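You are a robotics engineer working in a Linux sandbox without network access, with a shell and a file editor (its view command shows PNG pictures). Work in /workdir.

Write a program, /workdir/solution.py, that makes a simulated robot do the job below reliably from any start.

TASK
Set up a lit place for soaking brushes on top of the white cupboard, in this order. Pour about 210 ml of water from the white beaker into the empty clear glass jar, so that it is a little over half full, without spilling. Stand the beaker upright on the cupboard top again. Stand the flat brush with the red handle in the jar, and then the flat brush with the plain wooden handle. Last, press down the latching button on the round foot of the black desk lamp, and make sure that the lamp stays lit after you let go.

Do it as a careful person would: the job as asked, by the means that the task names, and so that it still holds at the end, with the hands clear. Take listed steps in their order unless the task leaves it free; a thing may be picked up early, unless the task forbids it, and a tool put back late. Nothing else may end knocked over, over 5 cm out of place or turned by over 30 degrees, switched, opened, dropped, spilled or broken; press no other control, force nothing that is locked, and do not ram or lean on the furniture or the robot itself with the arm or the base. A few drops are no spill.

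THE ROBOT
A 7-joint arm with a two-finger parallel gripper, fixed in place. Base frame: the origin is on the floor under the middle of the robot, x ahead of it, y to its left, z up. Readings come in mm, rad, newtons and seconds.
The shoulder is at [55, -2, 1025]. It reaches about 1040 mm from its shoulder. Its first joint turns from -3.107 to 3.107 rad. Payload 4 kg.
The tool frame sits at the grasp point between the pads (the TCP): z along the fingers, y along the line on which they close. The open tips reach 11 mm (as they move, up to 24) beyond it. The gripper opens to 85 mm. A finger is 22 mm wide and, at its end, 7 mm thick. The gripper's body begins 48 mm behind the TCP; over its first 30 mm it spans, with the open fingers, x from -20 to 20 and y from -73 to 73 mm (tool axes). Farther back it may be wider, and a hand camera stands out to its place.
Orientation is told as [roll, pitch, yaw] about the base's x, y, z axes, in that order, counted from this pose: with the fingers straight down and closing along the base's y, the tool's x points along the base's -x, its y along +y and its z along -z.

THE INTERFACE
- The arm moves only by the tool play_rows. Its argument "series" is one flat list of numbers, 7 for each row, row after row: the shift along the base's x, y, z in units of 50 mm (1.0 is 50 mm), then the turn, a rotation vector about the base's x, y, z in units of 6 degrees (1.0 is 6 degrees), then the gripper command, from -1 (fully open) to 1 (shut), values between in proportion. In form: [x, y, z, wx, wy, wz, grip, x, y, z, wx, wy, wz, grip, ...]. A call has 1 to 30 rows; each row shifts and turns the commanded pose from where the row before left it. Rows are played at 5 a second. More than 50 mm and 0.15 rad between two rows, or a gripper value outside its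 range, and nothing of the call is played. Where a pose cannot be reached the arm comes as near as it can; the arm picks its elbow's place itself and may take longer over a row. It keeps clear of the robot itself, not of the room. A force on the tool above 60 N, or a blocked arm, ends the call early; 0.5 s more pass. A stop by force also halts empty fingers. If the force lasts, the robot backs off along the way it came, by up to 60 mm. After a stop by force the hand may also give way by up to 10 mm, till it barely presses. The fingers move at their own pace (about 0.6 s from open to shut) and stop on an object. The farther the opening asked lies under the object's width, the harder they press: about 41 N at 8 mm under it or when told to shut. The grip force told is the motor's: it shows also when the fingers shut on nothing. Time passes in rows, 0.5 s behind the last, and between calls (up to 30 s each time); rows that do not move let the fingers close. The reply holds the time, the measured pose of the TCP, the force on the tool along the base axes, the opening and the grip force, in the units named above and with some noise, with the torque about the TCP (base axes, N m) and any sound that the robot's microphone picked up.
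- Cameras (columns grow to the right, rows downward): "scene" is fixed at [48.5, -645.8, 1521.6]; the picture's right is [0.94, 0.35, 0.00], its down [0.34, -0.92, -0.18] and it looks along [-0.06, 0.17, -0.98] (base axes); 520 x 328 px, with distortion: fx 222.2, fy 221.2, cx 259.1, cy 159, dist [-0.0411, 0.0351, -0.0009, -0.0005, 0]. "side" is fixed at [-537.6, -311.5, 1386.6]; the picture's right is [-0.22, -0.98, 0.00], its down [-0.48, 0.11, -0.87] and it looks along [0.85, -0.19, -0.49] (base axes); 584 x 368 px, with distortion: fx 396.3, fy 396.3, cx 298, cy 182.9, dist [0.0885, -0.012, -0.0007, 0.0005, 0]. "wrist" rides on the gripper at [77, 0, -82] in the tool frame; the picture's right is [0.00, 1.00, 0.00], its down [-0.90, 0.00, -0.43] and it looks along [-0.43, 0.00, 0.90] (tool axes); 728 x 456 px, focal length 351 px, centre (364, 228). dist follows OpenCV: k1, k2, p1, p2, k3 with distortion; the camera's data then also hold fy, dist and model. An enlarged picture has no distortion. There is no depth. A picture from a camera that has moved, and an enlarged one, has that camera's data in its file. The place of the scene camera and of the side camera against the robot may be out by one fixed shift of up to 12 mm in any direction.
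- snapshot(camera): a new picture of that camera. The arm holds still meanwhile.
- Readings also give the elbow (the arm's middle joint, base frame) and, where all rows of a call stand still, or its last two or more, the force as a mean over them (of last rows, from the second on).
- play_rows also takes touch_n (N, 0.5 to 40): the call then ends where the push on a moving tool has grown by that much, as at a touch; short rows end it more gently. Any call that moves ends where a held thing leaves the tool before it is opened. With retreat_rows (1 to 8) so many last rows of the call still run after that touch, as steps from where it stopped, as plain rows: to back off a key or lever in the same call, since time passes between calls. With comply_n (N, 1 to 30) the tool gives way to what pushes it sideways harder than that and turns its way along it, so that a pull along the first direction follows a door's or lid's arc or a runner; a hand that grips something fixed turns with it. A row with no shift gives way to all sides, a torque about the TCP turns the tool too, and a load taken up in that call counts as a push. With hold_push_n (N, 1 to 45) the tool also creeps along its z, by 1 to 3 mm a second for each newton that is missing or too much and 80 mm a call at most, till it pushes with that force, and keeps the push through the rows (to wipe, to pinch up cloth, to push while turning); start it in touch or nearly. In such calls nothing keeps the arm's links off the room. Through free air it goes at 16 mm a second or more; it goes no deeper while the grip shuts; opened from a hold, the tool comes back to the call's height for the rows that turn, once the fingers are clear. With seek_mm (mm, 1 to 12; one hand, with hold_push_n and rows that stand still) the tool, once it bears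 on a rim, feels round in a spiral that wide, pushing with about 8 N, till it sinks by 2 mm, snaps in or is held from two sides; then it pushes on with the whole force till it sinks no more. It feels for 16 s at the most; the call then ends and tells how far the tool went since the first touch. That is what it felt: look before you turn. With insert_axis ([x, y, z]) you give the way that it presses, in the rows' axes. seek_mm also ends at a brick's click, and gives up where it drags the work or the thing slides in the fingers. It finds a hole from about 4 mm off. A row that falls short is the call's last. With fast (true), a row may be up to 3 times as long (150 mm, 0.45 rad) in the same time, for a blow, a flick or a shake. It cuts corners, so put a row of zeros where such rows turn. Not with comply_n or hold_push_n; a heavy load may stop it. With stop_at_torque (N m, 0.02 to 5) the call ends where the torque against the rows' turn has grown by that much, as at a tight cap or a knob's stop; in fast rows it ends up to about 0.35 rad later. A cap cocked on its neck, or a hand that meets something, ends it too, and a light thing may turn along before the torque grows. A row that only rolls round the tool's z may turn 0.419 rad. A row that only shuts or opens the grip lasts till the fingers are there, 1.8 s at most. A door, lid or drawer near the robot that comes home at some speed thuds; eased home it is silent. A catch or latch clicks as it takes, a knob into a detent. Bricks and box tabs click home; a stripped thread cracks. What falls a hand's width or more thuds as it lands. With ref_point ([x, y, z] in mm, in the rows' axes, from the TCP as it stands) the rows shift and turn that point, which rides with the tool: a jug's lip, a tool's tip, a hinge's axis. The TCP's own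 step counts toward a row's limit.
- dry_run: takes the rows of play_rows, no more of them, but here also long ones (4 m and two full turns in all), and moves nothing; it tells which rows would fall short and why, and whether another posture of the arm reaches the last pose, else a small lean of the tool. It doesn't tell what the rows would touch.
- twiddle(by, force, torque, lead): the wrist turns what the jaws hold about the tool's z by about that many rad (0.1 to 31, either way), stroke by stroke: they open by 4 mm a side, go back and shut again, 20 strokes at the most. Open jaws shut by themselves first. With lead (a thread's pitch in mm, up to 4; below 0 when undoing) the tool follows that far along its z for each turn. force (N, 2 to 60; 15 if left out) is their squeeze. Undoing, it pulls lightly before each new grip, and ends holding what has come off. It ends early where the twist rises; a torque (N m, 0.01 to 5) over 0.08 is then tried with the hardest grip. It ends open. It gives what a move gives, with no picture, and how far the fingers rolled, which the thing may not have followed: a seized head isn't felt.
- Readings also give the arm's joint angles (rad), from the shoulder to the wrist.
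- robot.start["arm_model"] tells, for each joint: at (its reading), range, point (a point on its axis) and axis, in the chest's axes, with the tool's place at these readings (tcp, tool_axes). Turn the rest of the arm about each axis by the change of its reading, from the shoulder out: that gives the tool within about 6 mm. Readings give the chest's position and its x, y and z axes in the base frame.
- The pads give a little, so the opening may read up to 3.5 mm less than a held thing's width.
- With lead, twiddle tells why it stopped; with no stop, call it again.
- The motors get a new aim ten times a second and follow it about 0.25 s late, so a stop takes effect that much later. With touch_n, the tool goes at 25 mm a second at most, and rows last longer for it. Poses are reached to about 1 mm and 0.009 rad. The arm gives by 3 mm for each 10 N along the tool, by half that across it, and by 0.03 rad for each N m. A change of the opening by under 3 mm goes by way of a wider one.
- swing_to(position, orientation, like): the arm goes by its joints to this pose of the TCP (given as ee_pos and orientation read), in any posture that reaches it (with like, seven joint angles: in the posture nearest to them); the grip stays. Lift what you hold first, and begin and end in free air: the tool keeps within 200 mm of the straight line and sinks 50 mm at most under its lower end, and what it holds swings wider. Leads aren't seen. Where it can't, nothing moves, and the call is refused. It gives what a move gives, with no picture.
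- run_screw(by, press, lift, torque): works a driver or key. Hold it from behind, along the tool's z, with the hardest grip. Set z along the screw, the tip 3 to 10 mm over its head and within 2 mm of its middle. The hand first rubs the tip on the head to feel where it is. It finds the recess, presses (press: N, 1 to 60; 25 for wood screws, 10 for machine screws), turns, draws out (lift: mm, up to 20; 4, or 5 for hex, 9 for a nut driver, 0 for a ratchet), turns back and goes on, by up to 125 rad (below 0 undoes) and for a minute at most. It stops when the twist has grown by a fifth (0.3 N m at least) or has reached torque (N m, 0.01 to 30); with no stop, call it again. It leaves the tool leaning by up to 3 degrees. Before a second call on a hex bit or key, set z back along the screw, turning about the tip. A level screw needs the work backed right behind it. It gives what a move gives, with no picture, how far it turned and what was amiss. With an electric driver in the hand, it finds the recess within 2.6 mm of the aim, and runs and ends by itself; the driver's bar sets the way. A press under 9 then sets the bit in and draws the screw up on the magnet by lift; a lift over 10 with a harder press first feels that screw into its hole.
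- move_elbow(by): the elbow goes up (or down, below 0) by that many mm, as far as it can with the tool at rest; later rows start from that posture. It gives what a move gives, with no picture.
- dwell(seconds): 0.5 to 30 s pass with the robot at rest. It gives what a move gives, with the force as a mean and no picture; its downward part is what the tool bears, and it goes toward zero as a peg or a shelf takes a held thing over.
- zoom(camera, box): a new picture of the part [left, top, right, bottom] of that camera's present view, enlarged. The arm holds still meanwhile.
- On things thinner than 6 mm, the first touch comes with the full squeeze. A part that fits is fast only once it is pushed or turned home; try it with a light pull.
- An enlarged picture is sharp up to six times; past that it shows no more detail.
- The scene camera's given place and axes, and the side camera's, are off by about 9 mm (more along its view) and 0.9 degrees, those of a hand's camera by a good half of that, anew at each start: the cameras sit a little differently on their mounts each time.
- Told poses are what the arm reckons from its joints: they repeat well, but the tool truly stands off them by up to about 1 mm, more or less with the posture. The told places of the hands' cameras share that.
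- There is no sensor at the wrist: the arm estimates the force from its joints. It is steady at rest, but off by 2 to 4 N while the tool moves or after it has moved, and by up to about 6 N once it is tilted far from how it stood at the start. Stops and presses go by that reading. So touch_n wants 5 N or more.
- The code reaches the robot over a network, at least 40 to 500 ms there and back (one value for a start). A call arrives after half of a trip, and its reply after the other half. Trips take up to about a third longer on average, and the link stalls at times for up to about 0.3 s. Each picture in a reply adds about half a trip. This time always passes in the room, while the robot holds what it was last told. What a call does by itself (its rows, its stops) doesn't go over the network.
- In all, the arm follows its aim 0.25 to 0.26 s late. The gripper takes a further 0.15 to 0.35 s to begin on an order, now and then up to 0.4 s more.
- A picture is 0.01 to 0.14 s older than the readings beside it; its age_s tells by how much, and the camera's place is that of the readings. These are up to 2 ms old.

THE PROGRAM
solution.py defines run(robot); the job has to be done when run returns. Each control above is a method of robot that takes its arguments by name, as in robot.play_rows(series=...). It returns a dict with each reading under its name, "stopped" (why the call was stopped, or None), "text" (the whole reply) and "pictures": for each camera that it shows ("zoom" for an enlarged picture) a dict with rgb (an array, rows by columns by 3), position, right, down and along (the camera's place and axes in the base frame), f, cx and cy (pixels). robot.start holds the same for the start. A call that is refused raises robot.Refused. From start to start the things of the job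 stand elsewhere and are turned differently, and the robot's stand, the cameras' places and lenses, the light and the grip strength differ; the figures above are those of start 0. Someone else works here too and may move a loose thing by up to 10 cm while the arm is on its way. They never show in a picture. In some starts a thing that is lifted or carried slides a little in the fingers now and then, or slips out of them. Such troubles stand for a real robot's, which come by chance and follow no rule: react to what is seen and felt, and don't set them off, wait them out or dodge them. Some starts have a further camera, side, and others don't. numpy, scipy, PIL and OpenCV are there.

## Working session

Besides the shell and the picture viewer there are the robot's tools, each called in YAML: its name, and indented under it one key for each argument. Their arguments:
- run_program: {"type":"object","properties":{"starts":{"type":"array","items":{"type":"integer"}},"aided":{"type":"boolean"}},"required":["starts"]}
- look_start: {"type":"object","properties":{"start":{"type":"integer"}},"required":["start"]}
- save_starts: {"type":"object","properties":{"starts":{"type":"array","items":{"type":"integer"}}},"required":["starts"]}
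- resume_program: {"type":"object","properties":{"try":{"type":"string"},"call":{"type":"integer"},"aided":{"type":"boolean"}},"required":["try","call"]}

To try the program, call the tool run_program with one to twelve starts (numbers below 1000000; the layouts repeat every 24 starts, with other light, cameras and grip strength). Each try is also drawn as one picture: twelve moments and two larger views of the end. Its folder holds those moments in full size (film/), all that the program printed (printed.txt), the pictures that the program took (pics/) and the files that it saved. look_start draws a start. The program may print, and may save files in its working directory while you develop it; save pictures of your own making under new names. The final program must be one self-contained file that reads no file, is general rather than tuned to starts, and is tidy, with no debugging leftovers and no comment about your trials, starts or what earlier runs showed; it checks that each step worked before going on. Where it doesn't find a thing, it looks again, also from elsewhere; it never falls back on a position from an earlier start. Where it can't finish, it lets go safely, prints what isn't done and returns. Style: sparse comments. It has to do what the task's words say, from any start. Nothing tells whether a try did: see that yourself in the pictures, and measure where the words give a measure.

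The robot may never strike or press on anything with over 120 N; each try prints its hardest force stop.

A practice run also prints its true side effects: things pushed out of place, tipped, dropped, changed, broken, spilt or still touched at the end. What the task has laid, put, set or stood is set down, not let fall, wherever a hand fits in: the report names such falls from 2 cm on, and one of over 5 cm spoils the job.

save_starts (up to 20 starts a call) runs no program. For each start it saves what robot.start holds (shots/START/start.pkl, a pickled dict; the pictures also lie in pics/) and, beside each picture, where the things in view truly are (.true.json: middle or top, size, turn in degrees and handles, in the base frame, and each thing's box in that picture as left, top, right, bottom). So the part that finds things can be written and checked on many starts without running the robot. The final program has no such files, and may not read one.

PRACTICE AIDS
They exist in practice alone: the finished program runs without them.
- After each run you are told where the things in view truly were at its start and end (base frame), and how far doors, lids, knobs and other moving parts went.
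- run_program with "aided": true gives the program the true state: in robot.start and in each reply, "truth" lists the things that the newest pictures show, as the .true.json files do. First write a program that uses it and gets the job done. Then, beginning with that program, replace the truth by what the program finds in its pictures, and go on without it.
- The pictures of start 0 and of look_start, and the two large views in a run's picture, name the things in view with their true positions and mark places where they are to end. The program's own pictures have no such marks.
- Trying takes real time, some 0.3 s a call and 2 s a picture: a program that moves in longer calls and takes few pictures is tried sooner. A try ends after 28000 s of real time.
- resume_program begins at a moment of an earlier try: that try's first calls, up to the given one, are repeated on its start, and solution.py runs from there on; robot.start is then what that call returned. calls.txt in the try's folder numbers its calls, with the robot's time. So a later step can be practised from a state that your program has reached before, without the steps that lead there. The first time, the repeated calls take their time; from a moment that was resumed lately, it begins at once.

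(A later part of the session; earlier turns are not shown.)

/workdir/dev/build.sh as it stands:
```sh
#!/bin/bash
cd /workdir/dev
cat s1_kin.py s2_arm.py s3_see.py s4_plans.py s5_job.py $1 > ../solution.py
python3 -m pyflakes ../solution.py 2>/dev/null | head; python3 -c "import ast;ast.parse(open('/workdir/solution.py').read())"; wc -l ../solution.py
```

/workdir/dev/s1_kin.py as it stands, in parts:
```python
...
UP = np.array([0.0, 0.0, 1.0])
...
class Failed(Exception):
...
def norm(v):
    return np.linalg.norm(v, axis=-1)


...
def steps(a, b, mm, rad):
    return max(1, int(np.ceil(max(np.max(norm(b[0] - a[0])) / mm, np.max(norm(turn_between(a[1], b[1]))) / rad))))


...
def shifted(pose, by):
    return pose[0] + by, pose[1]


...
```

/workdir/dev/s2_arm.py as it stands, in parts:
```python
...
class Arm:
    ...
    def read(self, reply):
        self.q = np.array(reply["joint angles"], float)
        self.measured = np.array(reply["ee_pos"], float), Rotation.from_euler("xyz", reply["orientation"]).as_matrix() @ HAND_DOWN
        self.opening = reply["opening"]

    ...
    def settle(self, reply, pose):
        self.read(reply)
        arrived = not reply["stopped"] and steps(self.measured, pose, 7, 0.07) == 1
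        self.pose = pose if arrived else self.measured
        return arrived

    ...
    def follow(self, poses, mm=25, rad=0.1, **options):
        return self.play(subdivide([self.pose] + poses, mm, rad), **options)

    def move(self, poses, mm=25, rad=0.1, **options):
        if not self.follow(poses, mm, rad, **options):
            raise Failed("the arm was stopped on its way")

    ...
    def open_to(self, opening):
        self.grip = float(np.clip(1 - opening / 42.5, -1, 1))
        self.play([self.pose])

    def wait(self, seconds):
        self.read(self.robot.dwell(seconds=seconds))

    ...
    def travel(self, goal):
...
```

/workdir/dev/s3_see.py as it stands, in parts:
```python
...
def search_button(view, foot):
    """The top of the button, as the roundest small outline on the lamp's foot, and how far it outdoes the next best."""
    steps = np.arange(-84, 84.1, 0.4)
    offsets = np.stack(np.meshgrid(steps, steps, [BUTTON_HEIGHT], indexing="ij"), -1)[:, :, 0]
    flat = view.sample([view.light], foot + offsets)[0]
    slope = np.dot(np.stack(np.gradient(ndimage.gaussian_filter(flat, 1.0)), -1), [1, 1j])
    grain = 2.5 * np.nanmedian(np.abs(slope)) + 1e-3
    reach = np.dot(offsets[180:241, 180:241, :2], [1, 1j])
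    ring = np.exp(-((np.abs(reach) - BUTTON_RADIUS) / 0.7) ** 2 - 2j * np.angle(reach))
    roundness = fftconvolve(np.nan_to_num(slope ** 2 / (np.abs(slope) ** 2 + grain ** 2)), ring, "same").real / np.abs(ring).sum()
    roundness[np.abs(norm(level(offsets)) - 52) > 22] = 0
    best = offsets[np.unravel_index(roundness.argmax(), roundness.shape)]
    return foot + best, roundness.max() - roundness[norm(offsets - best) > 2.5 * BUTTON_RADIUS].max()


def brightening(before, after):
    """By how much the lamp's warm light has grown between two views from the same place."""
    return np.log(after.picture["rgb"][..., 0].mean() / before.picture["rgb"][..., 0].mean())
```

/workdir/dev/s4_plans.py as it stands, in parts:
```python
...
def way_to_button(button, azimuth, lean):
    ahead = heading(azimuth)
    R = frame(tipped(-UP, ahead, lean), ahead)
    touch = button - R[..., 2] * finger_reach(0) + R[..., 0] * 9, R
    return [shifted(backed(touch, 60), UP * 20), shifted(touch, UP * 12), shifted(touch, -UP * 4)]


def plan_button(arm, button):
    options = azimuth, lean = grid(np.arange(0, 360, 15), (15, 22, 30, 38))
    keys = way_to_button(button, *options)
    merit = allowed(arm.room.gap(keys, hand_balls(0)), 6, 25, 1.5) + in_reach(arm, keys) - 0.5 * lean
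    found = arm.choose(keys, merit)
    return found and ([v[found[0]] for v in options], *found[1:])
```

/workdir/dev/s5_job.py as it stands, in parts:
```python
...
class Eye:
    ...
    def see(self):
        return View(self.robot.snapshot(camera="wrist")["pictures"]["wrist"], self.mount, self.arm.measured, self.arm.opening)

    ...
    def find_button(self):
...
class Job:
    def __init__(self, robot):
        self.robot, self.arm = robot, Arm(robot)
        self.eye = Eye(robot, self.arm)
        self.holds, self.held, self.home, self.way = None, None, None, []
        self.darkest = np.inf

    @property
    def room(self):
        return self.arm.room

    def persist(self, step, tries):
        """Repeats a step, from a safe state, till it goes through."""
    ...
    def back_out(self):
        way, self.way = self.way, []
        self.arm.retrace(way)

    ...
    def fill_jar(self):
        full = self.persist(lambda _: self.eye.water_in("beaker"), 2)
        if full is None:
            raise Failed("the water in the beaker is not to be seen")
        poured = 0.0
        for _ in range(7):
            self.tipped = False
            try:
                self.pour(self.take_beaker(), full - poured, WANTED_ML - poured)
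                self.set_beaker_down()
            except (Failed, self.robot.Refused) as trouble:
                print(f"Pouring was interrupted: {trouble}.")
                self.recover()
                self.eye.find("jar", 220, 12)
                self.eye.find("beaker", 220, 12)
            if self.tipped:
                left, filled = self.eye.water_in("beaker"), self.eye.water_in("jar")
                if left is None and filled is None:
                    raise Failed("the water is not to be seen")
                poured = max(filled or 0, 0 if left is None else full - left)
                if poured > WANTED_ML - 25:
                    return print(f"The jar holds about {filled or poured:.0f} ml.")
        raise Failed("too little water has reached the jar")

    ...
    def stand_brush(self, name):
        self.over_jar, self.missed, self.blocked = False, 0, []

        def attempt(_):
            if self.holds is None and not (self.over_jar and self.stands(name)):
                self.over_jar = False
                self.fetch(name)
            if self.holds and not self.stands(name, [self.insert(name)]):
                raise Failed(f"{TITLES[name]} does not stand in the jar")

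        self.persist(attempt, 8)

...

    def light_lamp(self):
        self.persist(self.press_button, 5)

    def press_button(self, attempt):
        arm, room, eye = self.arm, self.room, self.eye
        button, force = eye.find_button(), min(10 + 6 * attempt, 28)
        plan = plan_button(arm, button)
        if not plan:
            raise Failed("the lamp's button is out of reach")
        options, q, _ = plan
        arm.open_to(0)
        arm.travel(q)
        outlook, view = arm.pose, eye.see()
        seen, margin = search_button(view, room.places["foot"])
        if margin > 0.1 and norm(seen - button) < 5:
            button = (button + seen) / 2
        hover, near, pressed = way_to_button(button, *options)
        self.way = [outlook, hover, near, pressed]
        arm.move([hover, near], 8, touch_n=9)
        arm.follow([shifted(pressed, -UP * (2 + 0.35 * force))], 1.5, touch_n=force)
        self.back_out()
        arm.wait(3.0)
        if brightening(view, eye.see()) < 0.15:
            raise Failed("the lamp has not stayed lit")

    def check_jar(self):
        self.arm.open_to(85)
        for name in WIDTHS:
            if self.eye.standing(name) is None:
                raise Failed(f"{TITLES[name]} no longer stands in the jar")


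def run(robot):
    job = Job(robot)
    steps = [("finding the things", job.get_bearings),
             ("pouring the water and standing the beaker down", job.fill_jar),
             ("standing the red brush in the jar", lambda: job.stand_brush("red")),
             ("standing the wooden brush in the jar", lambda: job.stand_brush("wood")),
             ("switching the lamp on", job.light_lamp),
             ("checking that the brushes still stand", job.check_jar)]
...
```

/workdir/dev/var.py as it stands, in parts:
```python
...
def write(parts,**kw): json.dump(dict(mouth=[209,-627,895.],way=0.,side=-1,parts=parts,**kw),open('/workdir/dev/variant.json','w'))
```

```bash
cd /workdir/runs/018_start122;  grep -v -E "search_ring|= find |> find |pic " out.txt | cut -c1-200 | sed -n '/> stand_brush red/,/pick Failed/p' | head -60; echo; cd ../018_start126; grep -v -E "search_ring|= find |> find " out.txt | cut -c1-200 | sed -n '/> stand_brush red/,/> stand_brush wood/p' | head -90; sed -n 60,75p calls.txt
```

```text
  110 > stand_brush red
  110  > fetch red
  115    = search_brush V19 red [ 503.65 -492. -> (([ 490.52 -642.27  805.  ],R),0.87,True) 
  115    spot red True [ 503.89 -543.17  805.  ] err [-0.1 -0.2]
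  115   = search_brush V19 wood [ 272.62 -492 -> (([ 282.01 -488.96  805.  ],R),0.75,True) 
  115   spot wood True [ 273.34 -588.59  805.  ] err [0.3 1.4]
  115   = plan_brush ([ 490.52 -642.27  805 -> None 
  115   = plan_brush ([ 489.38 -614.76  805 -> ((150,20,0,1),[-0.72  0.55  0.    1.47  0.29  0.86  2.31],-10.77) 
  115   = plan_relay ([ 490.52 -642.27  805 -> ((85,0,8,-1),[-0.96  1.02  0.    0.5  -0.1   1.53 -0.74],([ 489.38 -614.76  805.  ],R)) 
  115   > pick red (85,0,8,-1) [-0.96  1.02  0.    0.5  -0.1   1.53 -0.74]
  117    play_rows call 56 at [ 450.2 -506.8 1006.5] F [-0.9, -1.4, -0.1] op 30.0 
  123    play_rows call 60 at [ 498.2 -557.4  834.1] F [-1.5, -0.7, 0.5] op 30.0 
  126    play_rows call 61 at [ 498.1 -557.3  826.1] F [-0.6, 0.9, 1.4] op 30.3 stopped in row 10: the force on the tool changed by as much as was asked; the commanded pose now lies on the row's line,
  126    play_rows call 62 at [ 498.2 -557.4  826.1] F [-0.7, 0.8, 0.7] op 30.3 
  128    play_rows call 63 at [ 498.2 -557.4  826.2] F [-0.7, 0.4, 1.0] op 9.6 
  129   > lay ([ 489.38 -614.76  805.  ],R)
  133    play_rows call 66 at [ 471.7 -532.   832.5] F [-0.7, -0.5, 0.9] op 9.6 
  135    play_rows call 67 at [ 471.7 -531.7  826.2] F [-1.9, -1.1, 5.0] op 9.6 
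  136    play_rows call 68 at [ 472.1 -531.3  826. ] F [-0.2, 0.1, 3.0] op 30.0 
  140    TRUTH red flat brush [504.0, -543.0, 805.0] -> [471.0, -516.0, 805.0] -80.0 4
  140    = search_brush V21 red [ 471.98 -492. -> (([ 489.52 -614.72  805.  ],R),0.86,True) 
  140    spot red True [ 471.17 -516.42  805.  ] err [ 0.2 -0.4]
  140   = search_brush V21 wood [ 273.22 -492 -> (([ 281.32 -489.22  805.  ],R),0.63,True) 
  140   spot wood True [ 273.22 -588.89  805.  ] err [0.2 1.1]
  140   = plan_brush ([ 489.52 -614.72  805 -> ((150,20,0,1),[-0.72  0.55  0.    1.48  0.28  0.85  2.32],-10.27) 
  140   > pick red (150,20,0,1) [-0.72  0.55  0.    1.48  0.28  0.85  2.32]
  142    play_rows call 72 at [ 471.6 -487.5 1014. ] F [-1.0, -0.2, -0.5] op 30.0 
  154    TRUTH red flat brush [471.0, -516.0, 805.0] -> [485.0, -535.0, 805.0] -78.0 1
  156    play_rows call 77 at [ 467.3 -463.5  835.5] F [-1.0, 0.0, 1.5] op 30.0 
  159    play_rows call 78 at [ 467.3 -463.5  825.8] F [-0.4, -0.6, 2.5] op 30.0 stopped in row 10: the force on the tool changed by as much as was asked; the commanded pose now lies on the row's line
  159    play_rows call 79 at [ 467.3 -463.6  828. ] F [-0.6, -0.7, -1.0] op 30.0 
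  160    play_rows call 80 at [ 467.3 -463.6  828. ] F [-0.4, -0.7, -1.0] op 0.0 
  160    ! pick Failed('the fingers have missed the red brush')

  127 > stand_brush red
  127  > fetch red
  131    pic 19 call 56
  131    = search_brush V19 red [ 680.57 -157. -> (([ 678.71 -156.02  805.  ],R),0.89,True) 
  131    spot red True [608.06 -85.26 805.  ] err [ 0.1 -0.3]
  131   = search_brush V19 wood [ 645.67 -192 -> (([505.17 -55.74 805.  ],R),0.75,True) 
  131   spot wood True [ 577.74 -124.54  805.  ] err [-0.3  0.5]
  131   = plan_brush ([ 678.71 -156.02  805 -> ((150,20,0,1),[0.11 0.38 0.   1.77 0.38 0.81 2.01],-13.25) 
  131   > pick red (150,20,0,1) [0.11 0.38 0.   1.77 0.38 0.81 2.01]
  134    play_rows call 57 at [ 565.3  -60.4 1010.4] F [2.2, 1.4, 2.4] op 30.4 
  147    pic 20 call 61
  150    play_rows call 62 at [565.4 -43.6 834.7] F [3.1, 0.9, 2.2] op 30.4 
  153    play_rows call 63 at [566.  -43.1 825.9] F [0.9, 1.9, 2.5] op 30.4 stopped in row 9: the force on the tool changed by as much as was asked; the commanded pose now lies on the row's line, as f
  154    play_rows call 64 at [565.9 -43.5 828. ] F [0.7, 1.1, 0.0] op 30.4 
  155    play_rows call 65 at [565.9 -43.5 827.9] F [1.0, 1.4, 0.3] op 9.7 
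  160  > insert red
  166    REFUSED swing_to it found no way there; nothing moved
  170    play_rows call 71 at [ 700.  -309.2 1095.1] F [1.8, 0.4, 1.6] op 0.0 stopped in row 16: the held thing left the tool; the commanded pose is now the measured one heard: thud
  170    ! find Failed('the arm was stopped on its way')
  170   ! insert Failed('the arm was stopped on its way')
  170  > recover 
  174   play_rows call 73 at [ 700.  -309.2 1094.9] F [1.1, 1.1, 2.4] op 29.9 
  174  > fetch red
  179    TRUTH red flat brush [608.0, -85.0, 805.0] -> [558.0, -273.0, 806.0] -6.0 180
  179    pic 21 call 76
  179    = search_brush V21 red [ 680.42 -157. -> (([ 657.11 -283.31  805.  ],R),0.90,True) 
  179    spot red True [ 557.63 -273.1   805.  ] err [-0.4 -0.1]
  182    pic 22 call 78
  182    = search_brush V22 red [ 561.32 -276. -> (([ 657.11 -282.72  805.  ],R),0.86,True) 
  182    spot red True [ 557.62 -272.63  805.  ] err [-0.4  0.4]
  182   = search_brush V22 wood [ 645.64 -192 -> (([504.5  -56.61 805.  ],R),0.82,True) 
  182   spot wood True [ 577.47 -124.99  805.  ] err [-0.5  0. ]
  182   = plan_brush ([ 657.11 -282.72  805 -> ((150,20,0,1),[-0.69  0.34  0.    1.83 -0.3   0.7  -2.35],-13.77) 
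  182   > pick red (150,20,0,1) [-0.69  0.34  0.    1.83 -0.3   0.7  -2.35]
  184    play_rows call 79 at [ 483.9 -258.4 1002.2] F [0.6, 0.3, 2.8] op 29.9 
  195    pic 23 call 82
  198    play_rows call 83 at [ 499.  -267.4  834.6] F [0.5, 1.5, 1.3] op 29.9 
  200    play_rows call 84 at [ 499.8 -267.3  826.8] F [2.2, 2.1, 4.9] op 29.9 stopped in row 7: the force on the tool changed by as much as was asked; the commanded pose now lies on the row's line, a
  201    play_rows call 85 at [ 499.6 -267.4  829.2] F [2.6, 2.3, 3.4] op 29.9 
  203    play_rows call 86 at [ 499.6 -267.3  828.9] F [2.2, 2.0, 3.4] op 9.7 
  207  > insert red
  211    TRUTH red flat brush [558.0, -273.0, 806.0] -> [586.0, -404.0, 1009.0] 47.0 127
  211    pic 24 call 90
  211    spot jar True [ 537.48 -528.92  895.  ] err [-0.5  0.1]
  211   = brush_in_hand V24 ([ 567.  -414.1 10 -> (([-138.54   -0.05   86.42],R),0.76) 
  217   TRUTH red flat brush [586.0, -404.0, 1009.0] -> [551.0, -482.0, 1021.0] -106.0 62
  217   pic 25 call 93
  217   = brush_in_hand V25 ([ 563.4 -435.1 10 -> (([-138.81   -0.29   86.26],R),0.76) 
  219   play_rows call 94 at [ 563.4 -435.1 1062.9] F [0.9, 2.0, -0.5] op 9.7 
  225   play_rows call 95 at [ 558.1 -455.5  946.2] F [1.9, 1.7, 0.1] op 9.7 
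  228   play_rows call 96 at [ 558.6 -454.9  934.8] F [2.7, 1.6, 1.3] op 9.7 stopped in row 11: the force on the tool changed by as much as was asked; the commanded pose now lies on the row's line, as
  229   play_rows call 97 at [ 558.4 -455.2  936.1] F [1.8, -0.1, -0.2] op 9.7 
  230   play_rows call 98 at [ 558.4 -455.2  936.6] F [2.2, -0.3, 0.1] op 30.4 
  233   TRUTH red flat brush [551.0, -482.0, 1021.0] -> [543.0, -505.0, 886.0] -105.0 54
  233   pic 26 call 100
  233  = insert  -> V26 1.3s
  233  > standing red (V26)
  242   pic 27 call 104
  242   spot jar True [ 537.67 -528.73  895.  ] err [-0.3  0.3]
  242   = search_standing (V26,V27) red [ 537.67 -> (([ 526.71 -561.43  805.  ],[ 557.74 -448.73  967.29]),0.59) 
  242  = standing  -> ([ 526.71 -561.43  805.  ],[ 557.74 -448.73  967.29]) 
  242 > stand_brush wood
60 146.6 s play_rows
61 146.9 s snapshot
62 149.8 s play_rows
63 152.6 s play_rows
64 153.6 s play_rows
65 155.1 s play_rows
66 156.8 s play_rows
67 159.6 s play_rows
68 162.8 s swing_to
69 165.5 s swing_to
70 170.2 s play_rows
71 172.1 s dwell
72 173.8 s play_rows
73 176.6 s swing_to
74 179.4 s swing_to
75 179.8 s snapshot
```

View /workdir/runs/018_start126/film.png

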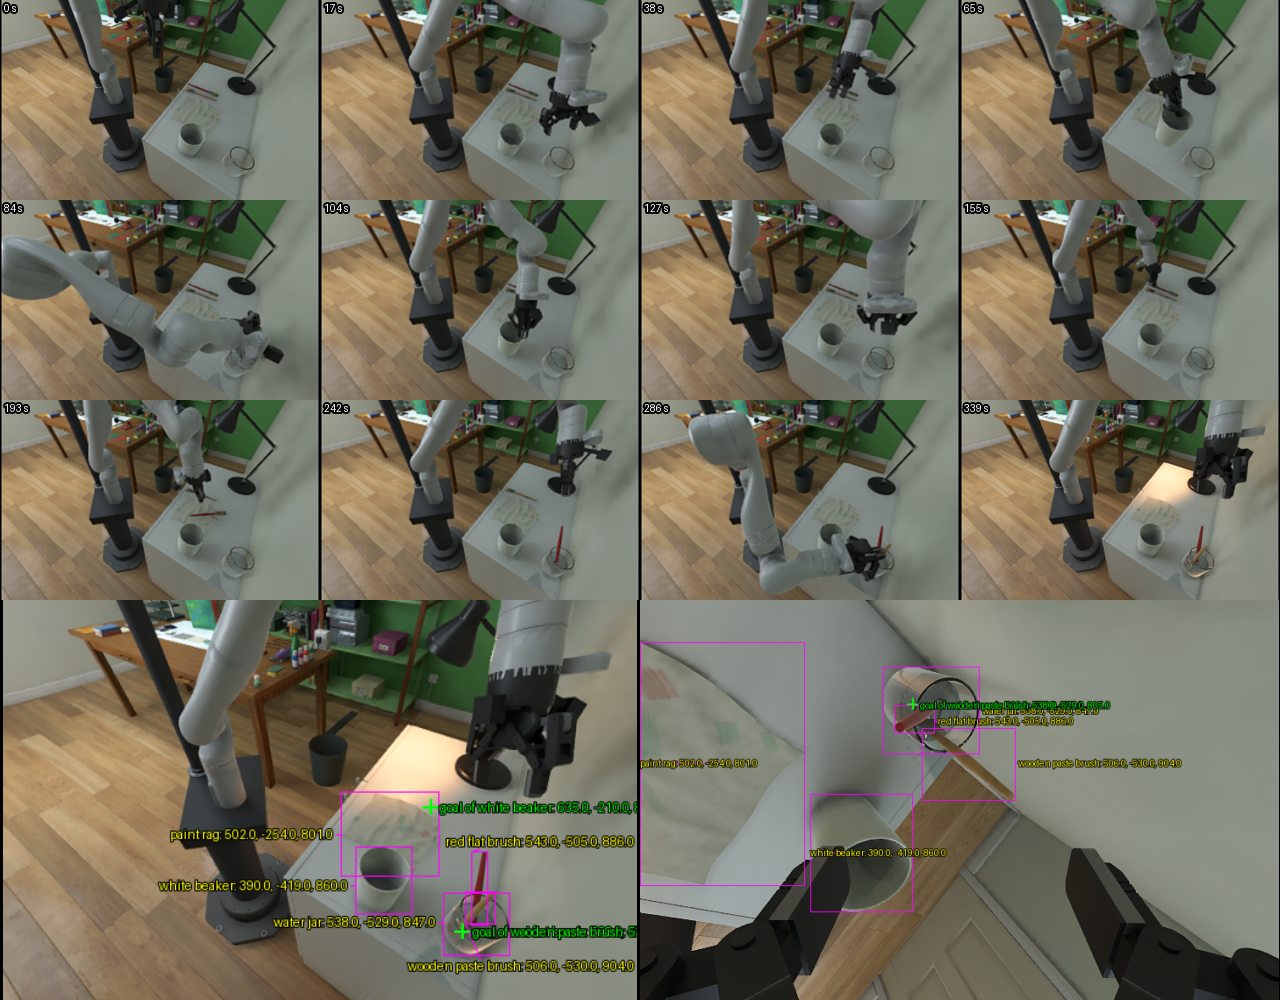

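```bash
cd /workdir/dev; python3 - <<'EOF'
import re
def sub(fn, a, b):
    s = open(fn).read(); assert s.count(a) == 1, (fn, a, s.count(a)); open(fn, 'w').write(s.replace(a, b))

sub('s2_arm.py', '''        arrived = not reply["stopped"] and steps(self.measured, pose, 7, 0.07) == 1
''', '''        give = 1.2 * norm(reply["contact_force"])
        arrived = not reply["stopped"] and steps(self.measured, pose, max(7, 3 + give), 0.07) == 1
''')
sub('s3_see.py', '''    grain = 2.5 * np.nanmedian(np.abs(slope)) + 1e-3
''', '''    grain, slope = 2.5 * np.nanmedian(np.abs(slope)) + 1e-3, np.nan_to_num(slope)
''')
sub('s3_see.py', '''    roundness = fftconvolve(np.nan_to_num(slope ** 2 / (np.abs(slope) ** 2 + grain ** 2)), ring, "same").real / np.abs(ring).sum()
''', '''    roundness = fftconvolve(slope ** 2 / (np.abs(slope) ** 2 + grain ** 2), ring, "same").real / np.abs(ring).sum()
''')
sub('s5_job.py', '''        self.darkest = np.inf
''', '''        self.has_tipped, self.reached_jar, self.missed, self.blocked, self.unlit = False, False, 0, [], None
''')
s = open('s5_job.py').read()
s = s.replace('self.tipped', 'self.has_tipped').replace('self.over_jar', 'self.reached_jar')
a = s.index('    def light_lamp(self):'); b = s.index('    def check_jar(self):')
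s = s[:a] + '''    def light_lamp(self):
        def attempt(count):
            if not self.lamp_is_lit():
                self.press_button(min(11 + 5 * count, 26))
                if not self.lamp_is_lit():
                    raise Failed("the lamp has not stayed lit")

        self.persist(attempt, 5)

    def lamp_is_lit(self):
        """Compares the view with the one taken from the same place before the first press."""
        if self.unlit is None:
            return False
        q, dark = self.unlit
        self.arm.open_to(0)
        self.arm.travel(q)
        self.arm.wait(3.0)
        return brightening(dark, self.eye.see()) > 0.15

    def press_button(self, force):
        arm, eye = self.arm, self.eye
        button = eye.find_button()
        plan = plan_button(arm, button)
        if not plan:
            raise Failed("the lamp's button is out of reach")
        options, q, _ = plan
        arm.open_to(0)
        arm.travel(q)
        view = eye.see()
        self.unlit = self.unlit or (q, view)
        seen, margin = search_button(view, self.room.places["foot"])
        if margin > 0.1 and norm(seen - button) < 5:
            button = (button + seen) / 2
        hover, near, pressed = self.way = way_to_button(button, *options)
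        arm.move([hover, near], 8, touch_n=9)
        arm.follow([shifted(pressed, -UP * (2 + 0.45 * force))], 1.5, touch_n=force)
        self.back_out()

''' + s[b:]
open('s5_job.py', 'w').write(s)
EOF
./build.sh trace.py
```

```text
1757 ../solution.py
```

run_program:
  starts: [123,125,128,129,130,131,132,133,134,135,136,137]
  aided: true

```text
start 123: the program ran to its end; ended at 292 s after 146 calls; force stops 0; side effects: none; picture: runs/019_start123/film.png
truly, at the start (base frame, mm): white beaker middle [383.0, -505.0, 860.0], turned 106.0 degrees; water jar middle [578.0, -457.0, 847.0], turned 2.0 degrees; supply cupboard top top [600.0, -246.0, 800.0], turned -135.0 degrees; red flat brush middle [573.0, -120.0, 805.0], turned -45.0 degrees; water jar top [578.0, -457.0, 805.0], turned 2.0 degrees; wooden paste brush middle [613.0, -290.0, 805.0], turned 127.0 degrees; desk lamp switch middle [786.0, -144.0, 822.0], slid to -0.0 (shut 0.0, open 2.0)
truly, at the end (base frame, mm): white beaker middle [381.0, -505.0, 860.0], turned 105.0 degrees; water jar middle [578.0, -457.0, 847.0], turned 2.0 degrees; supply cupboard top top [600.0, -246.0, 800.0], turned -135.0 degrees; red flat brush middle [599.0, -446.0, 886.0], turned -154.0 degrees; water jar top [578.0, -457.0, 805.0], turned 2.0 degrees; wooden paste brush middle [599.0, -482.0, 900.0], turned 136.0 degrees; desk lamp switch middle [786.0, -144.0, 822.0], slid to -0.0 (shut 0.0, open 2.0); paint rag middle [466.0, -289.0, 801.0], its own corners [[320.0, -290.0, 801.0], [457.0, -429.0, 801.0], [597.0, -291.0, 802.0], [462.0, -153.0, 802.0]], 100% lying open
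truly, parts that move: desk lamp switch slides from 0 (shut) to 2 (open) mm: -0 at the start, -0 to 1.5 on the way, -0 at the end; left supply cupboard door turns from 0 (shut) to 108 (open) degrees: 0 at the start, 0 to 0 on the way, 0 at the end; right supply cupboard door turns from 0 (shut) to 108 (open) degrees: 0 at the start, 0 to 0 on the way, 0 at the end
The jar holds about 208 ml.
Done: both brushes stand in the water and the lamp is lit.

start 125: the program ran to its end; ended at 373 s after 171 calls; force stops 0; side effects: none; picture: runs/019_start125/film.png
truly, at the start (base frame, mm): white beaker middle [265.0, -460.0, 860.0], turned -1.0 degrees; water jar middle [424.0, -561.0, 847.0], turned 127.0 degrees; supply cupboard top top [564.0, -281.0, 800.0], turned -135.0 degrees; red flat brush middle [654.0, -180.0, 805.0], turned 137.0 degrees; water jar top [424.0, -561.0, 805.0], turned 127.0 degrees; wooden paste brush middle [651.0, -368.0, 805.0], turned -109.0 degrees; desk lamp switch middle [750.0, -180.0, 822.0], slid to -0.0 (shut 0.0, open 2.0)
truly, at the end (base frame, mm): white beaker middle [265.0, -462.0, 860.0], turned 0.0 degrees; water jar middle [424.0, -561.0, 847.0], turned 127.0 degrees; supply cupboard top top [564.0, -281.0, 800.0], turned -135.0 degrees; red flat brush middle [410.0, -580.0, 886.0], turned 57.0 degrees; water jar top [424.0, -561.0, 805.0], turned 127.0 degrees; wooden paste brush middle [447.0, -582.0, 903.0], turned 138.0 degrees; paint rag middle [431.0, -324.0, 801.0], its own corners [[285.0, -326.0, 801.0], [422.0, -464.0, 801.0], [563.0, -327.0, 802.0], [427.0, -189.0, 802.0]], 100% lying open
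truly, parts that move: desk lamp switch slides from 0 (shut) to 2 (open) mm: -0 at the start, -0 to 2 on the way, -0 at the end; right supply cupboard door turns from 0 (shut) to 108 (open) degrees: 0 at the start, 0 to 0 on the way, 0 at the end; left supply cupboard door turns from 0 (shut) to 108 (open) degrees: 0 at the start, 0 to 0 on the way, 0 at the end
The jar holds about 206 ml.
Trying again: the red brush has been moved.
Trying again: there is no clear way for the arm.
Done: both brushes stand in the water and the lamp is lit.

start 128: the program ran to its end; ended at 168 s after 86 calls; force stops 0; side effects: spilled 23 ml or g; beaker was dropped, not set down; something was spilt; picture: runs/019_start128/film.png
truly, at the start (base frame, mm): white beaker middle [62.0, -482.0, 860.0], turned 166.0 degrees; water jar middle [209.0, -627.0, 847.0], turned -168.0 degrees; supply cupboard top top [400.0, -498.0, 800.0], turned 180.0 degrees; red flat brush middle [466.0, -482.0, 805.0], turned -71.0 degrees; water jar top [209.0, -627.0, 805.0], turned -168.0 degrees; wooden paste brush middle [349.0, -590.0, 805.0], turned -80.0 degrees; desk lamp switch middle [603.0, -558.0, 822.0], slid to -0.0 (shut 0.0, open 2.0)
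truly, at the end (base frame, mm): white beaker middle [15.0, -283.0, 859.0], turned 106.0 degrees; water jar middle [209.0, -627.0, 847.0], turned -168.0 degrees; supply cupboard top top [400.0, -498.0, 800.0], turned 180.0 degrees; red flat brush middle [466.0, -482.0, 805.0], turned -71.0 degrees; water jar top [209.0, -627.0, 805.0], turned -168.0 degrees; wooden paste brush middle [349.0, -590.0, 805.0], turned -80.0 degrees; desk lamp switch middle [603.0, -558.0, 822.0], slid to -0.0 (shut 0.0, open 2.0); paint rag middle [275.0, -434.0, 801.0], its own corners [[171.0, -332.0, 801.0], [170.0, -527.0, 801.0], [366.0, -529.0, 801.0], [368.0, -335.0, 802.0]], 100% lying open
truly, parts that move: desk lamp switch slides from 0 (shut) to 2 (open) mm: -0 at the start, -0 to -0 on the way, -0 at the end; right supply cupboard door turns from 0 (shut) to 108 (open) degrees: 0 at the start, 0 to 0 on the way, 0 at the end
Pouring was interrupted: the arm was stopped on its way.
Pouring was interrupted: the arm was stopped on its way.
Stopped: the beaker is not to be seen. Not done: pouring the water and standing the beaker down; standing the red brush in the jar; standing the wooden brush in the jar; switching the lamp on; checking that the brushes still stand.

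start 129: the program ran to its end; ended at 365 s after 169 calls; force stops 0; side effects: none; picture: runs/019_start129/film.png
truly, at the start (base frame, mm): white beaker middle [290.0, -427.0, 860.0], turned 91.0 degrees; water jar middle [492.0, -370.0, 847.0], turned -137.0 degrees; supply cupboard top top [529.0, -175.0, 800.0], turned -135.0 degrees; red flat brush middle [545.0, -60.0, 805.0], turned -35.0 degrees; water jar top [492.0, -370.0, 805.0], turned -137.0 degrees; wooden paste brush middle [621.0, -262.0, 805.0], turned -161.0 degrees; desk lamp switch middle [715.0, -74.0, 822.0], slid to -0.0 (shut 0.0, open 2.0); paint rag middle [396.0, -218.0, 801.0], its own corners [[250.0, -220.0, 801.0], [387.0, -358.0, 801.0], [528.0, -221.0, 802.0], [392.0, -83.0, 802.0]], 100% lying open; desk lamp middle [697.0, 10.0, 1028.0], turned -135.0 degrees
truly, at the end (base frame, mm): white beaker middle [291.0, -421.0, 860.0], turned 94.0 degrees; water jar middle [492.0, -370.0, 847.0], turned -137.0 degrees; supply cupboard top top [529.0, -175.0, 800.0], turned -135.0 degrees; red flat brush middle [515.0, -363.0, 886.0], turned -165.0 degrees; water jar top [492.0, -370.0, 805.0], turned -137.0 degrees; wooden paste brush middle [499.0, -401.0, 904.0], turned 101.0 degrees; desk lamp switch middle [715.0, -74.0, 822.0], slid to -0.0 (shut 0.0, open 2.0); paint rag middle [399.0, -218.0, 801.0], its own corners [[253.0, -221.0, 801.0], [391.0, -358.0, 801.0], [528.0, -220.0, 803.0], [393.0, -83.0, 802.0]], 100% lying open
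truly, parts that move: desk lamp switch slides from 0 (shut) to 2 (open) mm: -0 at the start, -0 to 1.7 on the way, -0 at the end; right supply cupboard door turns from 0 (shut) to 108 (open) degrees: 0 at the start, 0 to 0 on the way, 0 at the end; left supply cupboard door turns from 0 (shut) to 108 (open) degrees: 0 at the start, 0 to 0 on the way, 0 at the end
The jar holds about 212 ml.
Done: both brushes stand in the water and the lamp is lit.

start 130: the program ran to its end; ended at 362 s after 168 calls; force stops 0; side effects: none; picture: runs/019_start130/film.png
truly, at the start (base frame, mm): white beaker middle [200.0, -355.0, 860.0], turned 154.0 degrees; water jar middle [386.0, -509.0, 847.0], turned -103.0 degrees; supply cupboard top top [494.0, -211.0, 800.0], turned -135.0 degrees; red flat brush middle [567.0, -106.0, 805.0], turned -53.0 degrees; water jar top [386.0, -509.0, 805.0], turned -103.0 degrees; wooden paste brush middle [519.0, -265.0, 805.0], turned 107.0 degrees; desk lamp switch middle [680.0, -109.0, 822.0], slid to -0.0 (shut 0.0, open 2.0); paint rag middle [360.0, -254.0, 801.0], its own corners [[214.0, -255.0, 801.0], [351.0, -394.0, 801.0], [492.0, -256.0, 802.0], [356.0, -118.0, 802.0]], 100% lying open
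truly, at the end (base frame, mm): white beaker middle [196.0, -355.0, 860.0], turned 154.0 degrees; water jar middle [386.0, -509.0, 847.0], turned -103.0 degrees; supply cupboard top top [494.0, -211.0, 800.0], turned -135.0 degrees; red flat brush middle [366.0, -521.0, 886.0], turned 32.0 degrees; water jar top [386.0, -509.0, 805.0], turned -103.0 degrees; wooden paste brush middle [387.0, -541.0, 904.0], turned 89.0 degrees; desk lamp switch middle [680.0, -109.0, 822.0], slid to -0.0 (shut 0.0, open 2.0); paint rag middle [360.0, -254.0, 801.0], its own corners [[214.0, -255.0, 801.0], [351.0, -394.0, 801.0], [492.0, -256.0, 802.0], [356.0, -118.0, 802.0]], 100% lying open
truly, parts that move: desk lamp switch slides from 0 (shut) to 2 (open) mm: -0 at the start, -0 to 1.6 on the way, -0 at the end; right supply cupboard door turns from 0 (shut) to 108 (open) degrees: 0 at the start, 0 to 0 on the way, 0 at the end; left supply cupboard door turns from 0 (shut) to 108 (open) degrees: 0 at the start, 0 to 0 on the way, 0 at the end
The jar holds about 209 ml.
Done: both brushes stand in the water and the lamp is lit.

start 131: the program ran to its end; ended at 254 s after 129 calls; force stops 0; side effects: none; picture: runs/019_start131/film.png
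truly, at the start (base frame, mm): white beaker middle [33.0, -457.0, 860.0], turned -161.0 degrees; water jar middle [49.0, -609.0, 847.0], turned -42.0 degrees; supply cupboard top top [350.0, -498.0, 800.0], turned -180.0 degrees; red flat brush middle [373.0, -404.0, 805.0], turned 96.0 degrees; water jar top [49.0, -609.0, 805.0], turned -42.0 degrees; wooden paste brush middle [383.0, -586.0, 805.0], turned -6.0 degrees; desk lamp switch middle [553.0, -558.0, 822.0], slid to -0.0 (shut 0.0, open 2.0); paint rag middle [225.0, -434.0, 801.0], its own corners [[121.0, -332.0, 801.0], [120.0, -527.0, 801.0], [317.0, -529.0, 802.0], [318.0, -335.0, 802.0]], 100% lying open; desk lamp middle [600.0, -486.0, 1028.0], turned 180.0 degrees
truly, at the end (base frame, mm): white beaker middle [32.0, -458.0, 860.0], turned -168.0 degrees; water jar middle [49.0, -609.0, 847.0], turned -42.0 degrees; supply cupboard top top [350.0, -498.0, 800.0], turned -180.0 degrees; red flat brush middle [30.0, -623.0, 886.0], turned 31.0 degrees; water jar top [49.0, -609.0, 805.0], turned -42.0 degrees; wooden paste brush middle [24.0, -588.0, 904.0], turned -35.0 degrees; desk lamp switch middle [553.0, -558.0, 822.0], slid to -0.0 (shut 0.0, open 2.0); paint rag middle [225.0, -434.0, 801.0], its own corners [[121.0, -332.0, 801.0], [120.0, -527.0, 801.0], [317.0, -529.0, 802.0], [318.0, -335.0, 802.0]], 100% lying open
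truly, parts that move: desk lamp switch slides from 0 (shut) to 2 (open) mm: -0 at the start, -0 to 1.6 on the way, -0 at the end; right supply cupboard door turns from 0 (shut) to 108 (open) degrees: 0 at the start, 0 to 0 on the way, 0 at the end; left supply cupboard door turns from 0 (shut) to 108 (open) degrees: 0 at the start, 0 to 0 on the way, 0 at the end
The jar holds about 211 ml.
Done: both brushes stand in the water and the lamp is lit.

start 132: the program ran to its end; ended at 373 s after 176 calls; force stops 0; side effects: none; picture: runs/019_start132/film.png
truly, at the start (base frame, mm): white beaker middle [76.0, -599.0, 860.0], turned 152.0 degrees; water jar middle [225.0, -647.0, 847.0], turned -18.0 degrees; supply cupboard top top [400.0, -498.0, 800.0], turned -180.0 degrees; red flat brush middle [488.0, -472.0, 805.0], turned -120.0 degrees; water jar top [225.0, -647.0, 805.0], turned -18.0 degrees; wooden paste brush middle [387.0, -485.0, 805.0], turned 87.0 degrees; desk lamp switch middle [603.0, -558.0, 822.0], slid to -0.0 (shut 0.0, open 2.0); paint rag middle [275.0, -434.0, 801.0], its own corners [[171.0, -332.0, 801.0], [170.0, -527.0, 801.0], [367.0, -529.0, 802.0], [368.0, -335.0, 802.0]], 100% lying open; desk lamp middle [650.0, -486.0, 1028.0], turned 180.0 degrees
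truly, at the end (base frame, mm): white beaker middle [76.0, -600.0, 860.0], turned 148.0 degrees; water jar middle [225.0, -647.0, 847.0], turned -18.0 degrees; supply cupboard top top [400.0, -498.0, 800.0], turned -180.0 degrees; red flat brush middle [237.0, -627.0, 886.0], turned -120.0 degrees; water jar top [225.0, -647.0, 805.0], turned -18.0 degrees; wooden paste brush middle [202.0, -624.0, 904.0], turned -49.0 degrees; desk lamp switch middle [603.0, -558.0, 822.0], slid to -0.0 (shut 0.0, open 2.0); paint rag middle [276.0, -436.0, 801.0], its own corners [[173.0, -332.0, 801.0], [169.0, -526.0, 801.0], [366.0, -532.0, 802.0], [370.0, -338.0, 802.0]], 100% lying open; desk lamp middle [650.0, -486.0, 1028.0], turned -180.0 degrees
truly, parts that move: desk lamp switch slides from 0 (shut) to 2 (open) mm: -0 at the start, -0 to 1.5 on the way, -0 at the end; left supply cupboard door turns from 0 (shut) to 108 (open) degrees: 0 at the start, 0 to 0 on the way, 0 at the end; right supply cupboard door turns from 0 (shut) to 108 (open) degrees: 0 at the start, 0 to 0 on the way, 0 at the end
The jar holds about 209 ml.
Done: both brushes stand in the water and the lamp is lit.

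start 133: the program ran to its end; ended at 339 s after 161 calls; force stops 0; side effects: none; picture: runs/019_start133/film.png
truly, at the start (base frame, mm): white beaker middle [192.0, -228.0, 860.0], turned -79.0 degrees; water jar middle [324.0, -392.0, 847.0], turned -79.0 degrees; supply cupboard top top [529.0, -104.0, 800.0], turned -135.0 degrees; red flat brush middle [561.0, -6.0, 805.0], turned 145.0 degrees; water jar top [324.0, -392.0, 805.0], turned -79.0 degrees; wooden paste brush middle [595.0, -233.0, 805.0], turned -124.0 degrees; desk lamp switch middle [715.0, -3.0, 822.0], slid to -0.0 (shut 0.0, open 2.0)
truly, at the end (base frame, mm): white beaker middle [189.0, -226.0, 860.0], turned -79.0 degrees; water jar middle [324.0, -392.0, 847.0], turned -79.0 degrees; supply cupboard top top [529.0, -104.0, 800.0], turned -135.0 degrees; red flat brush middle [311.0, -411.0, 886.0], turned 58.0 degrees; water jar top [324.0, -392.0, 805.0], turned -79.0 degrees; wooden paste brush middle [292.0, -392.0, 905.0], turned -1.0 degrees; desk lamp switch middle [715.0, -3.0, 822.0], slid to -0.0 (shut 0.0, open 2.0); paint rag middle [396.0, -148.0, 801.0], its own corners [[250.0, -149.0, 801.0], [387.0, -287.0, 801.0], [528.0, -150.0, 802.0], [391.0, -12.0, 802.0]], 100% lying open
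truly, parts that move: desk lamp switch slides from 0 (shut) to 2 (open) mm: -0 at the start, -0 to 1.6 on the way, -0 at the end; right supply cupboard door turns from 0 (shut) to 108 (open) degrees: 0 at the start, 0 to 0 on the way, 0 at the end; left supply cupboard door turns from 0 (shut) to 108 (open) degrees: 0 at the start, 0 to 0 on the way, 0 at the end
The jar holds about 207 ml.
Trying again: the wooden brush has been moved.
Trying again: the arm was stopped on its way.
Done: both brushes stand in the water and the lamp is lit.

start 134: the program ran to its end; ended at 307 s after 134 calls; force stops 0; side effects: none; picture: runs/019_start134/film.png
truly, at the start (base frame, mm): white beaker middle [209.0, -363.0, 860.0], turned -65.0 degrees; water jar middle [342.0, -556.0, 847.0], turned -12.0 degrees; supply cupboard top top [529.0, -246.0, 800.0], turned -135.0 degrees; red flat brush middle [584.0, -191.0, 805.0], turned -31.0 degrees; water jar top [342.0, -556.0, 805.0], turned -12.0 degrees; wooden paste brush middle [616.0, -364.0, 805.0], turned 43.0 degrees; desk lamp switch middle [715.0, -144.0, 822.0], slid to -0.0 (shut 0.0, open 2.0)
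truly, at the end (base frame, mm): white beaker middle [210.0, -364.0, 860.0], turned -72.0 degrees; water jar middle [342.0, -556.0, 847.0], turned -12.0 degrees; supply cupboard top top [529.0, -246.0, 800.0], turned -135.0 degrees; red flat brush middle [362.0, -568.0, 886.0], turned 149.0 degrees; water jar top [342.0, -556.0, 805.0], turned -12.0 degrees; wooden paste brush middle [365.0, -533.0, 904.0], turned -136.0 degrees; desk lamp switch middle [715.0, -144.0, 822.0], slid to -0.0 (shut 0.0, open 2.0); paint rag middle [396.0, -289.0, 801.0], its own corners [[250.0, -290.0, 801.0], [387.0, -429.0, 801.0], [528.0, -292.0, 802.0], [392.0, -153.0, 802.0]], 100% lying open
truly, parts that move: desk lamp switch slides from 0 (shut) to 2 (open) mm: -0 at the start, -0 to 1.7 on the way, -0 at the end; right supply cupboard door turns from 0 (shut) to 108 (open) degrees: 0 at the start, 0 to 0 on the way, 0 at the end; left supply cupboard door turns from 0 (shut) to 108 (open) degrees: 0 at the start, 0 to 0 on the way, 0 at the end
The jar holds about 204 ml.
Done: both brushes stand in the water and the lamp is lit.

start 135: the program ran to its end; ended at 351 s after 161 calls; force stops 0; side effects: none; picture: runs/019_start135/film.png
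truly, at the start (base frame, mm): white beaker middle [392.0, -496.0, 860.0], turned 10.0 degrees; water jar middle [482.0, -377.0, 847.0], turned -121.0 degrees; supply cupboard top top [529.0, -175.0, 800.0], turned -135.0 degrees; red flat brush middle [565.0, -70.0, 805.0], turned -21.0 degrees; water jar top [482.0, -377.0, 805.0], turned -121.0 degrees; wooden paste brush middle [615.0, -278.0, 805.0], turned 64.0 degrees; desk lamp switch middle [715.0, -74.0, 822.0], slid to -0.0 (shut 0.0, open 2.0); paint rag middle [396.0, -218.0, 801.0], its own corners [[250.0, -220.0, 801.0], [387.0, -358.0, 801.0], [528.0, -221.0, 802.0], [392.0, -83.0, 802.0]], 100% lying open
truly, at the end (base frame, mm): white beaker middle [392.0, -498.0, 860.0], turned 8.0 degrees; water jar middle [482.0, -377.0, 847.0], turned -121.0 degrees; supply cupboard top top [529.0, -175.0, 800.0], turned -135.0 degrees; red flat brush middle [505.0, -373.0, 886.0], turned -166.0 degrees; water jar top [482.0, -377.0, 805.0], turned -121.0 degrees; wooden paste brush middle [491.0, -408.0, 904.0], turned 104.0 degrees; desk lamp switch middle [715.0, -74.0, 822.0], slid to -0.0 (shut 0.0, open 2.0); paint rag middle [396.0, -218.0, 801.0], its own corners [[250.0, -220.0, 801.0], [387.0, -358.0, 801.0], [528.0, -221.0, 802.0], [392.0, -83.0, 802.0]], 100% lying open
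truly, parts that move: desk lamp switch slides from 0 (shut) to 2 (open) mm: -0 at the start, -0 to 1.7 on the way, -0 at the end; left supply cupboard door turns from 0 (shut) to 108 (open) degrees: 0 at the start, 0 to 0 on the way, 0 at the end; right supply cupboard door turns from 0 (shut) to 108 (open) degrees: 0 at the start, 0 to 0 on the way, 0 at the end
The jar holds about 207 ml.
Done: both brushes stand in the water and the lamp is lit.

start 136: the program ran to its end; ended at 517 s after 233 calls; force stops 0; side effects: none; picture: runs/019_start136/film.png
truly, at the start (base frame, mm): white beaker middle [258.0, -269.0, 860.0], turned -3.0 degrees; water jar middle [407.0, -479.0, 847.0], turned 123.0 degrees; supply cupboard top top [564.0, -140.0, 800.0], turned -135.0 degrees; red flat brush middle [588.0, -54.0, 805.0], turned 116.0 degrees; wooden paste brush middle [553.0, -350.0, 805.0], turned -168.0 degrees; desk lamp switch middle [750.0, -38.0, 822.0], slid to -0.0 (shut 0.0, open 2.0); paint rag middle [431.0, -183.0, 801.0], its own corners [[285.0, -184.0, 801.0], [422.0, -323.0, 801.0], [563.0, -186.0, 802.0], [427.0, -47.0, 802.0]], 100% lying open
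truly, at the end (base frame, mm): white beaker middle [259.0, -272.0, 860.0], turned -6.0 degrees; water jar middle [407.0, -477.0, 847.0], turned 123.0 degrees; supply cupboard top top [564.0, -140.0, 800.0], turned -135.0 degrees; red flat brush middle [385.0, -486.0, 886.0], turned 25.0 degrees; wooden paste brush middle [379.0, -460.0, 904.0], turned -30.0 degrees; desk lamp switch middle [750.0, -38.0, 822.0], slid to -0.0 (shut 0.0, open 2.0); paint rag middle [431.0, -183.0, 801.0], its own corners [[285.0, -184.0, 801.0], [422.0, -323.0, 801.0], [563.0, -186.0, 802.0], [427.0, -47.0, 802.0]], 100% lying open
truly, parts that move: desk lamp switch slides from 0 (shut) to 2 (open) mm: -0 at the start, -0 to 1.6 on the way, -0 at the end; right supply cupboard door turns from 0 (shut) to 108 (open) degrees: 0 at the start, 0 to 0 on the way, 0 at the end; left supply cupboard door turns from 0 (shut) to 108 (open) degrees: 0 at the start, 0 to 0 on the way, 0 at the end
The jar holds about 208 ml.
Trying again: the fingers have missed the wooden brush.
Trying again: the arm was stopped on its way.
Trying again: the wooden brush has met something in the jar.
Trying again: the arm was stopped on its way.
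Done: both brushes stand in the water and the lamp is lit.

start 137: the program ran to its end; ended at 293 s after 150 calls; force stops 0; side effects: none; picture: runs/019_start137/film.png
truly, at the start (base frame, mm): white beaker middle [407.0, -493.0, 860.0], turned 171.0 degrees; water jar middle [594.0, -476.0, 847.0], turned 11.0 degrees; supply cupboard top top [600.0, -246.0, 800.0], turned -135.0 degrees; red flat brush middle [682.0, -211.0, 805.0], turned -28.0 degrees; water jar top [594.0, -476.0, 805.0], turned 11.0 degrees; wooden paste brush middle [612.0, -294.0, 805.0], turned 141.0 degrees
truly, at the end (base frame, mm): white beaker middle [408.0, -493.0, 860.0], turned 172.0 degrees; water jar middle [594.0, -476.0, 847.0], turned 11.0 degrees; supply cupboard top top [600.0, -246.0, 800.0], turned -135.0 degrees; red flat brush middle [613.0, -463.0, 886.0], turned -140.0 degrees; water jar top [594.0, -476.0, 805.0], turned 11.0 degrees; wooden paste brush middle [579.0, -448.0, 904.0], turned -65.0 degrees; desk lamp switch middle [786.0, -144.0, 822.0], slid to -0.0 (shut 0.0, open 2.0); paint rag middle [468.0, -290.0, 801.0], its own corners [[322.0, -288.0, 801.0], [456.0, -429.0, 801.0], [598.0, -295.0, 803.0], [466.0, -154.0, 802.0]], 100% lying open
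truly, parts that move: desk lamp switch slides from 0 (shut) to 2 (open) mm: -0 at the start, -0 to 1.5 on the way, -0 at the end; right supply cupboard door turns from 0 (shut) to 108 (open) degrees: 0 at the start, 0 to 0 on the way, 0 at the end; left supply cupboard door turns from 0 (shut) to 108 (open) degrees: 0 at the start, 0 to 0 on the way, 0 at the end
The jar holds about 209 ml.
Done: both brushes stand in the water and the lamp is lit.
```

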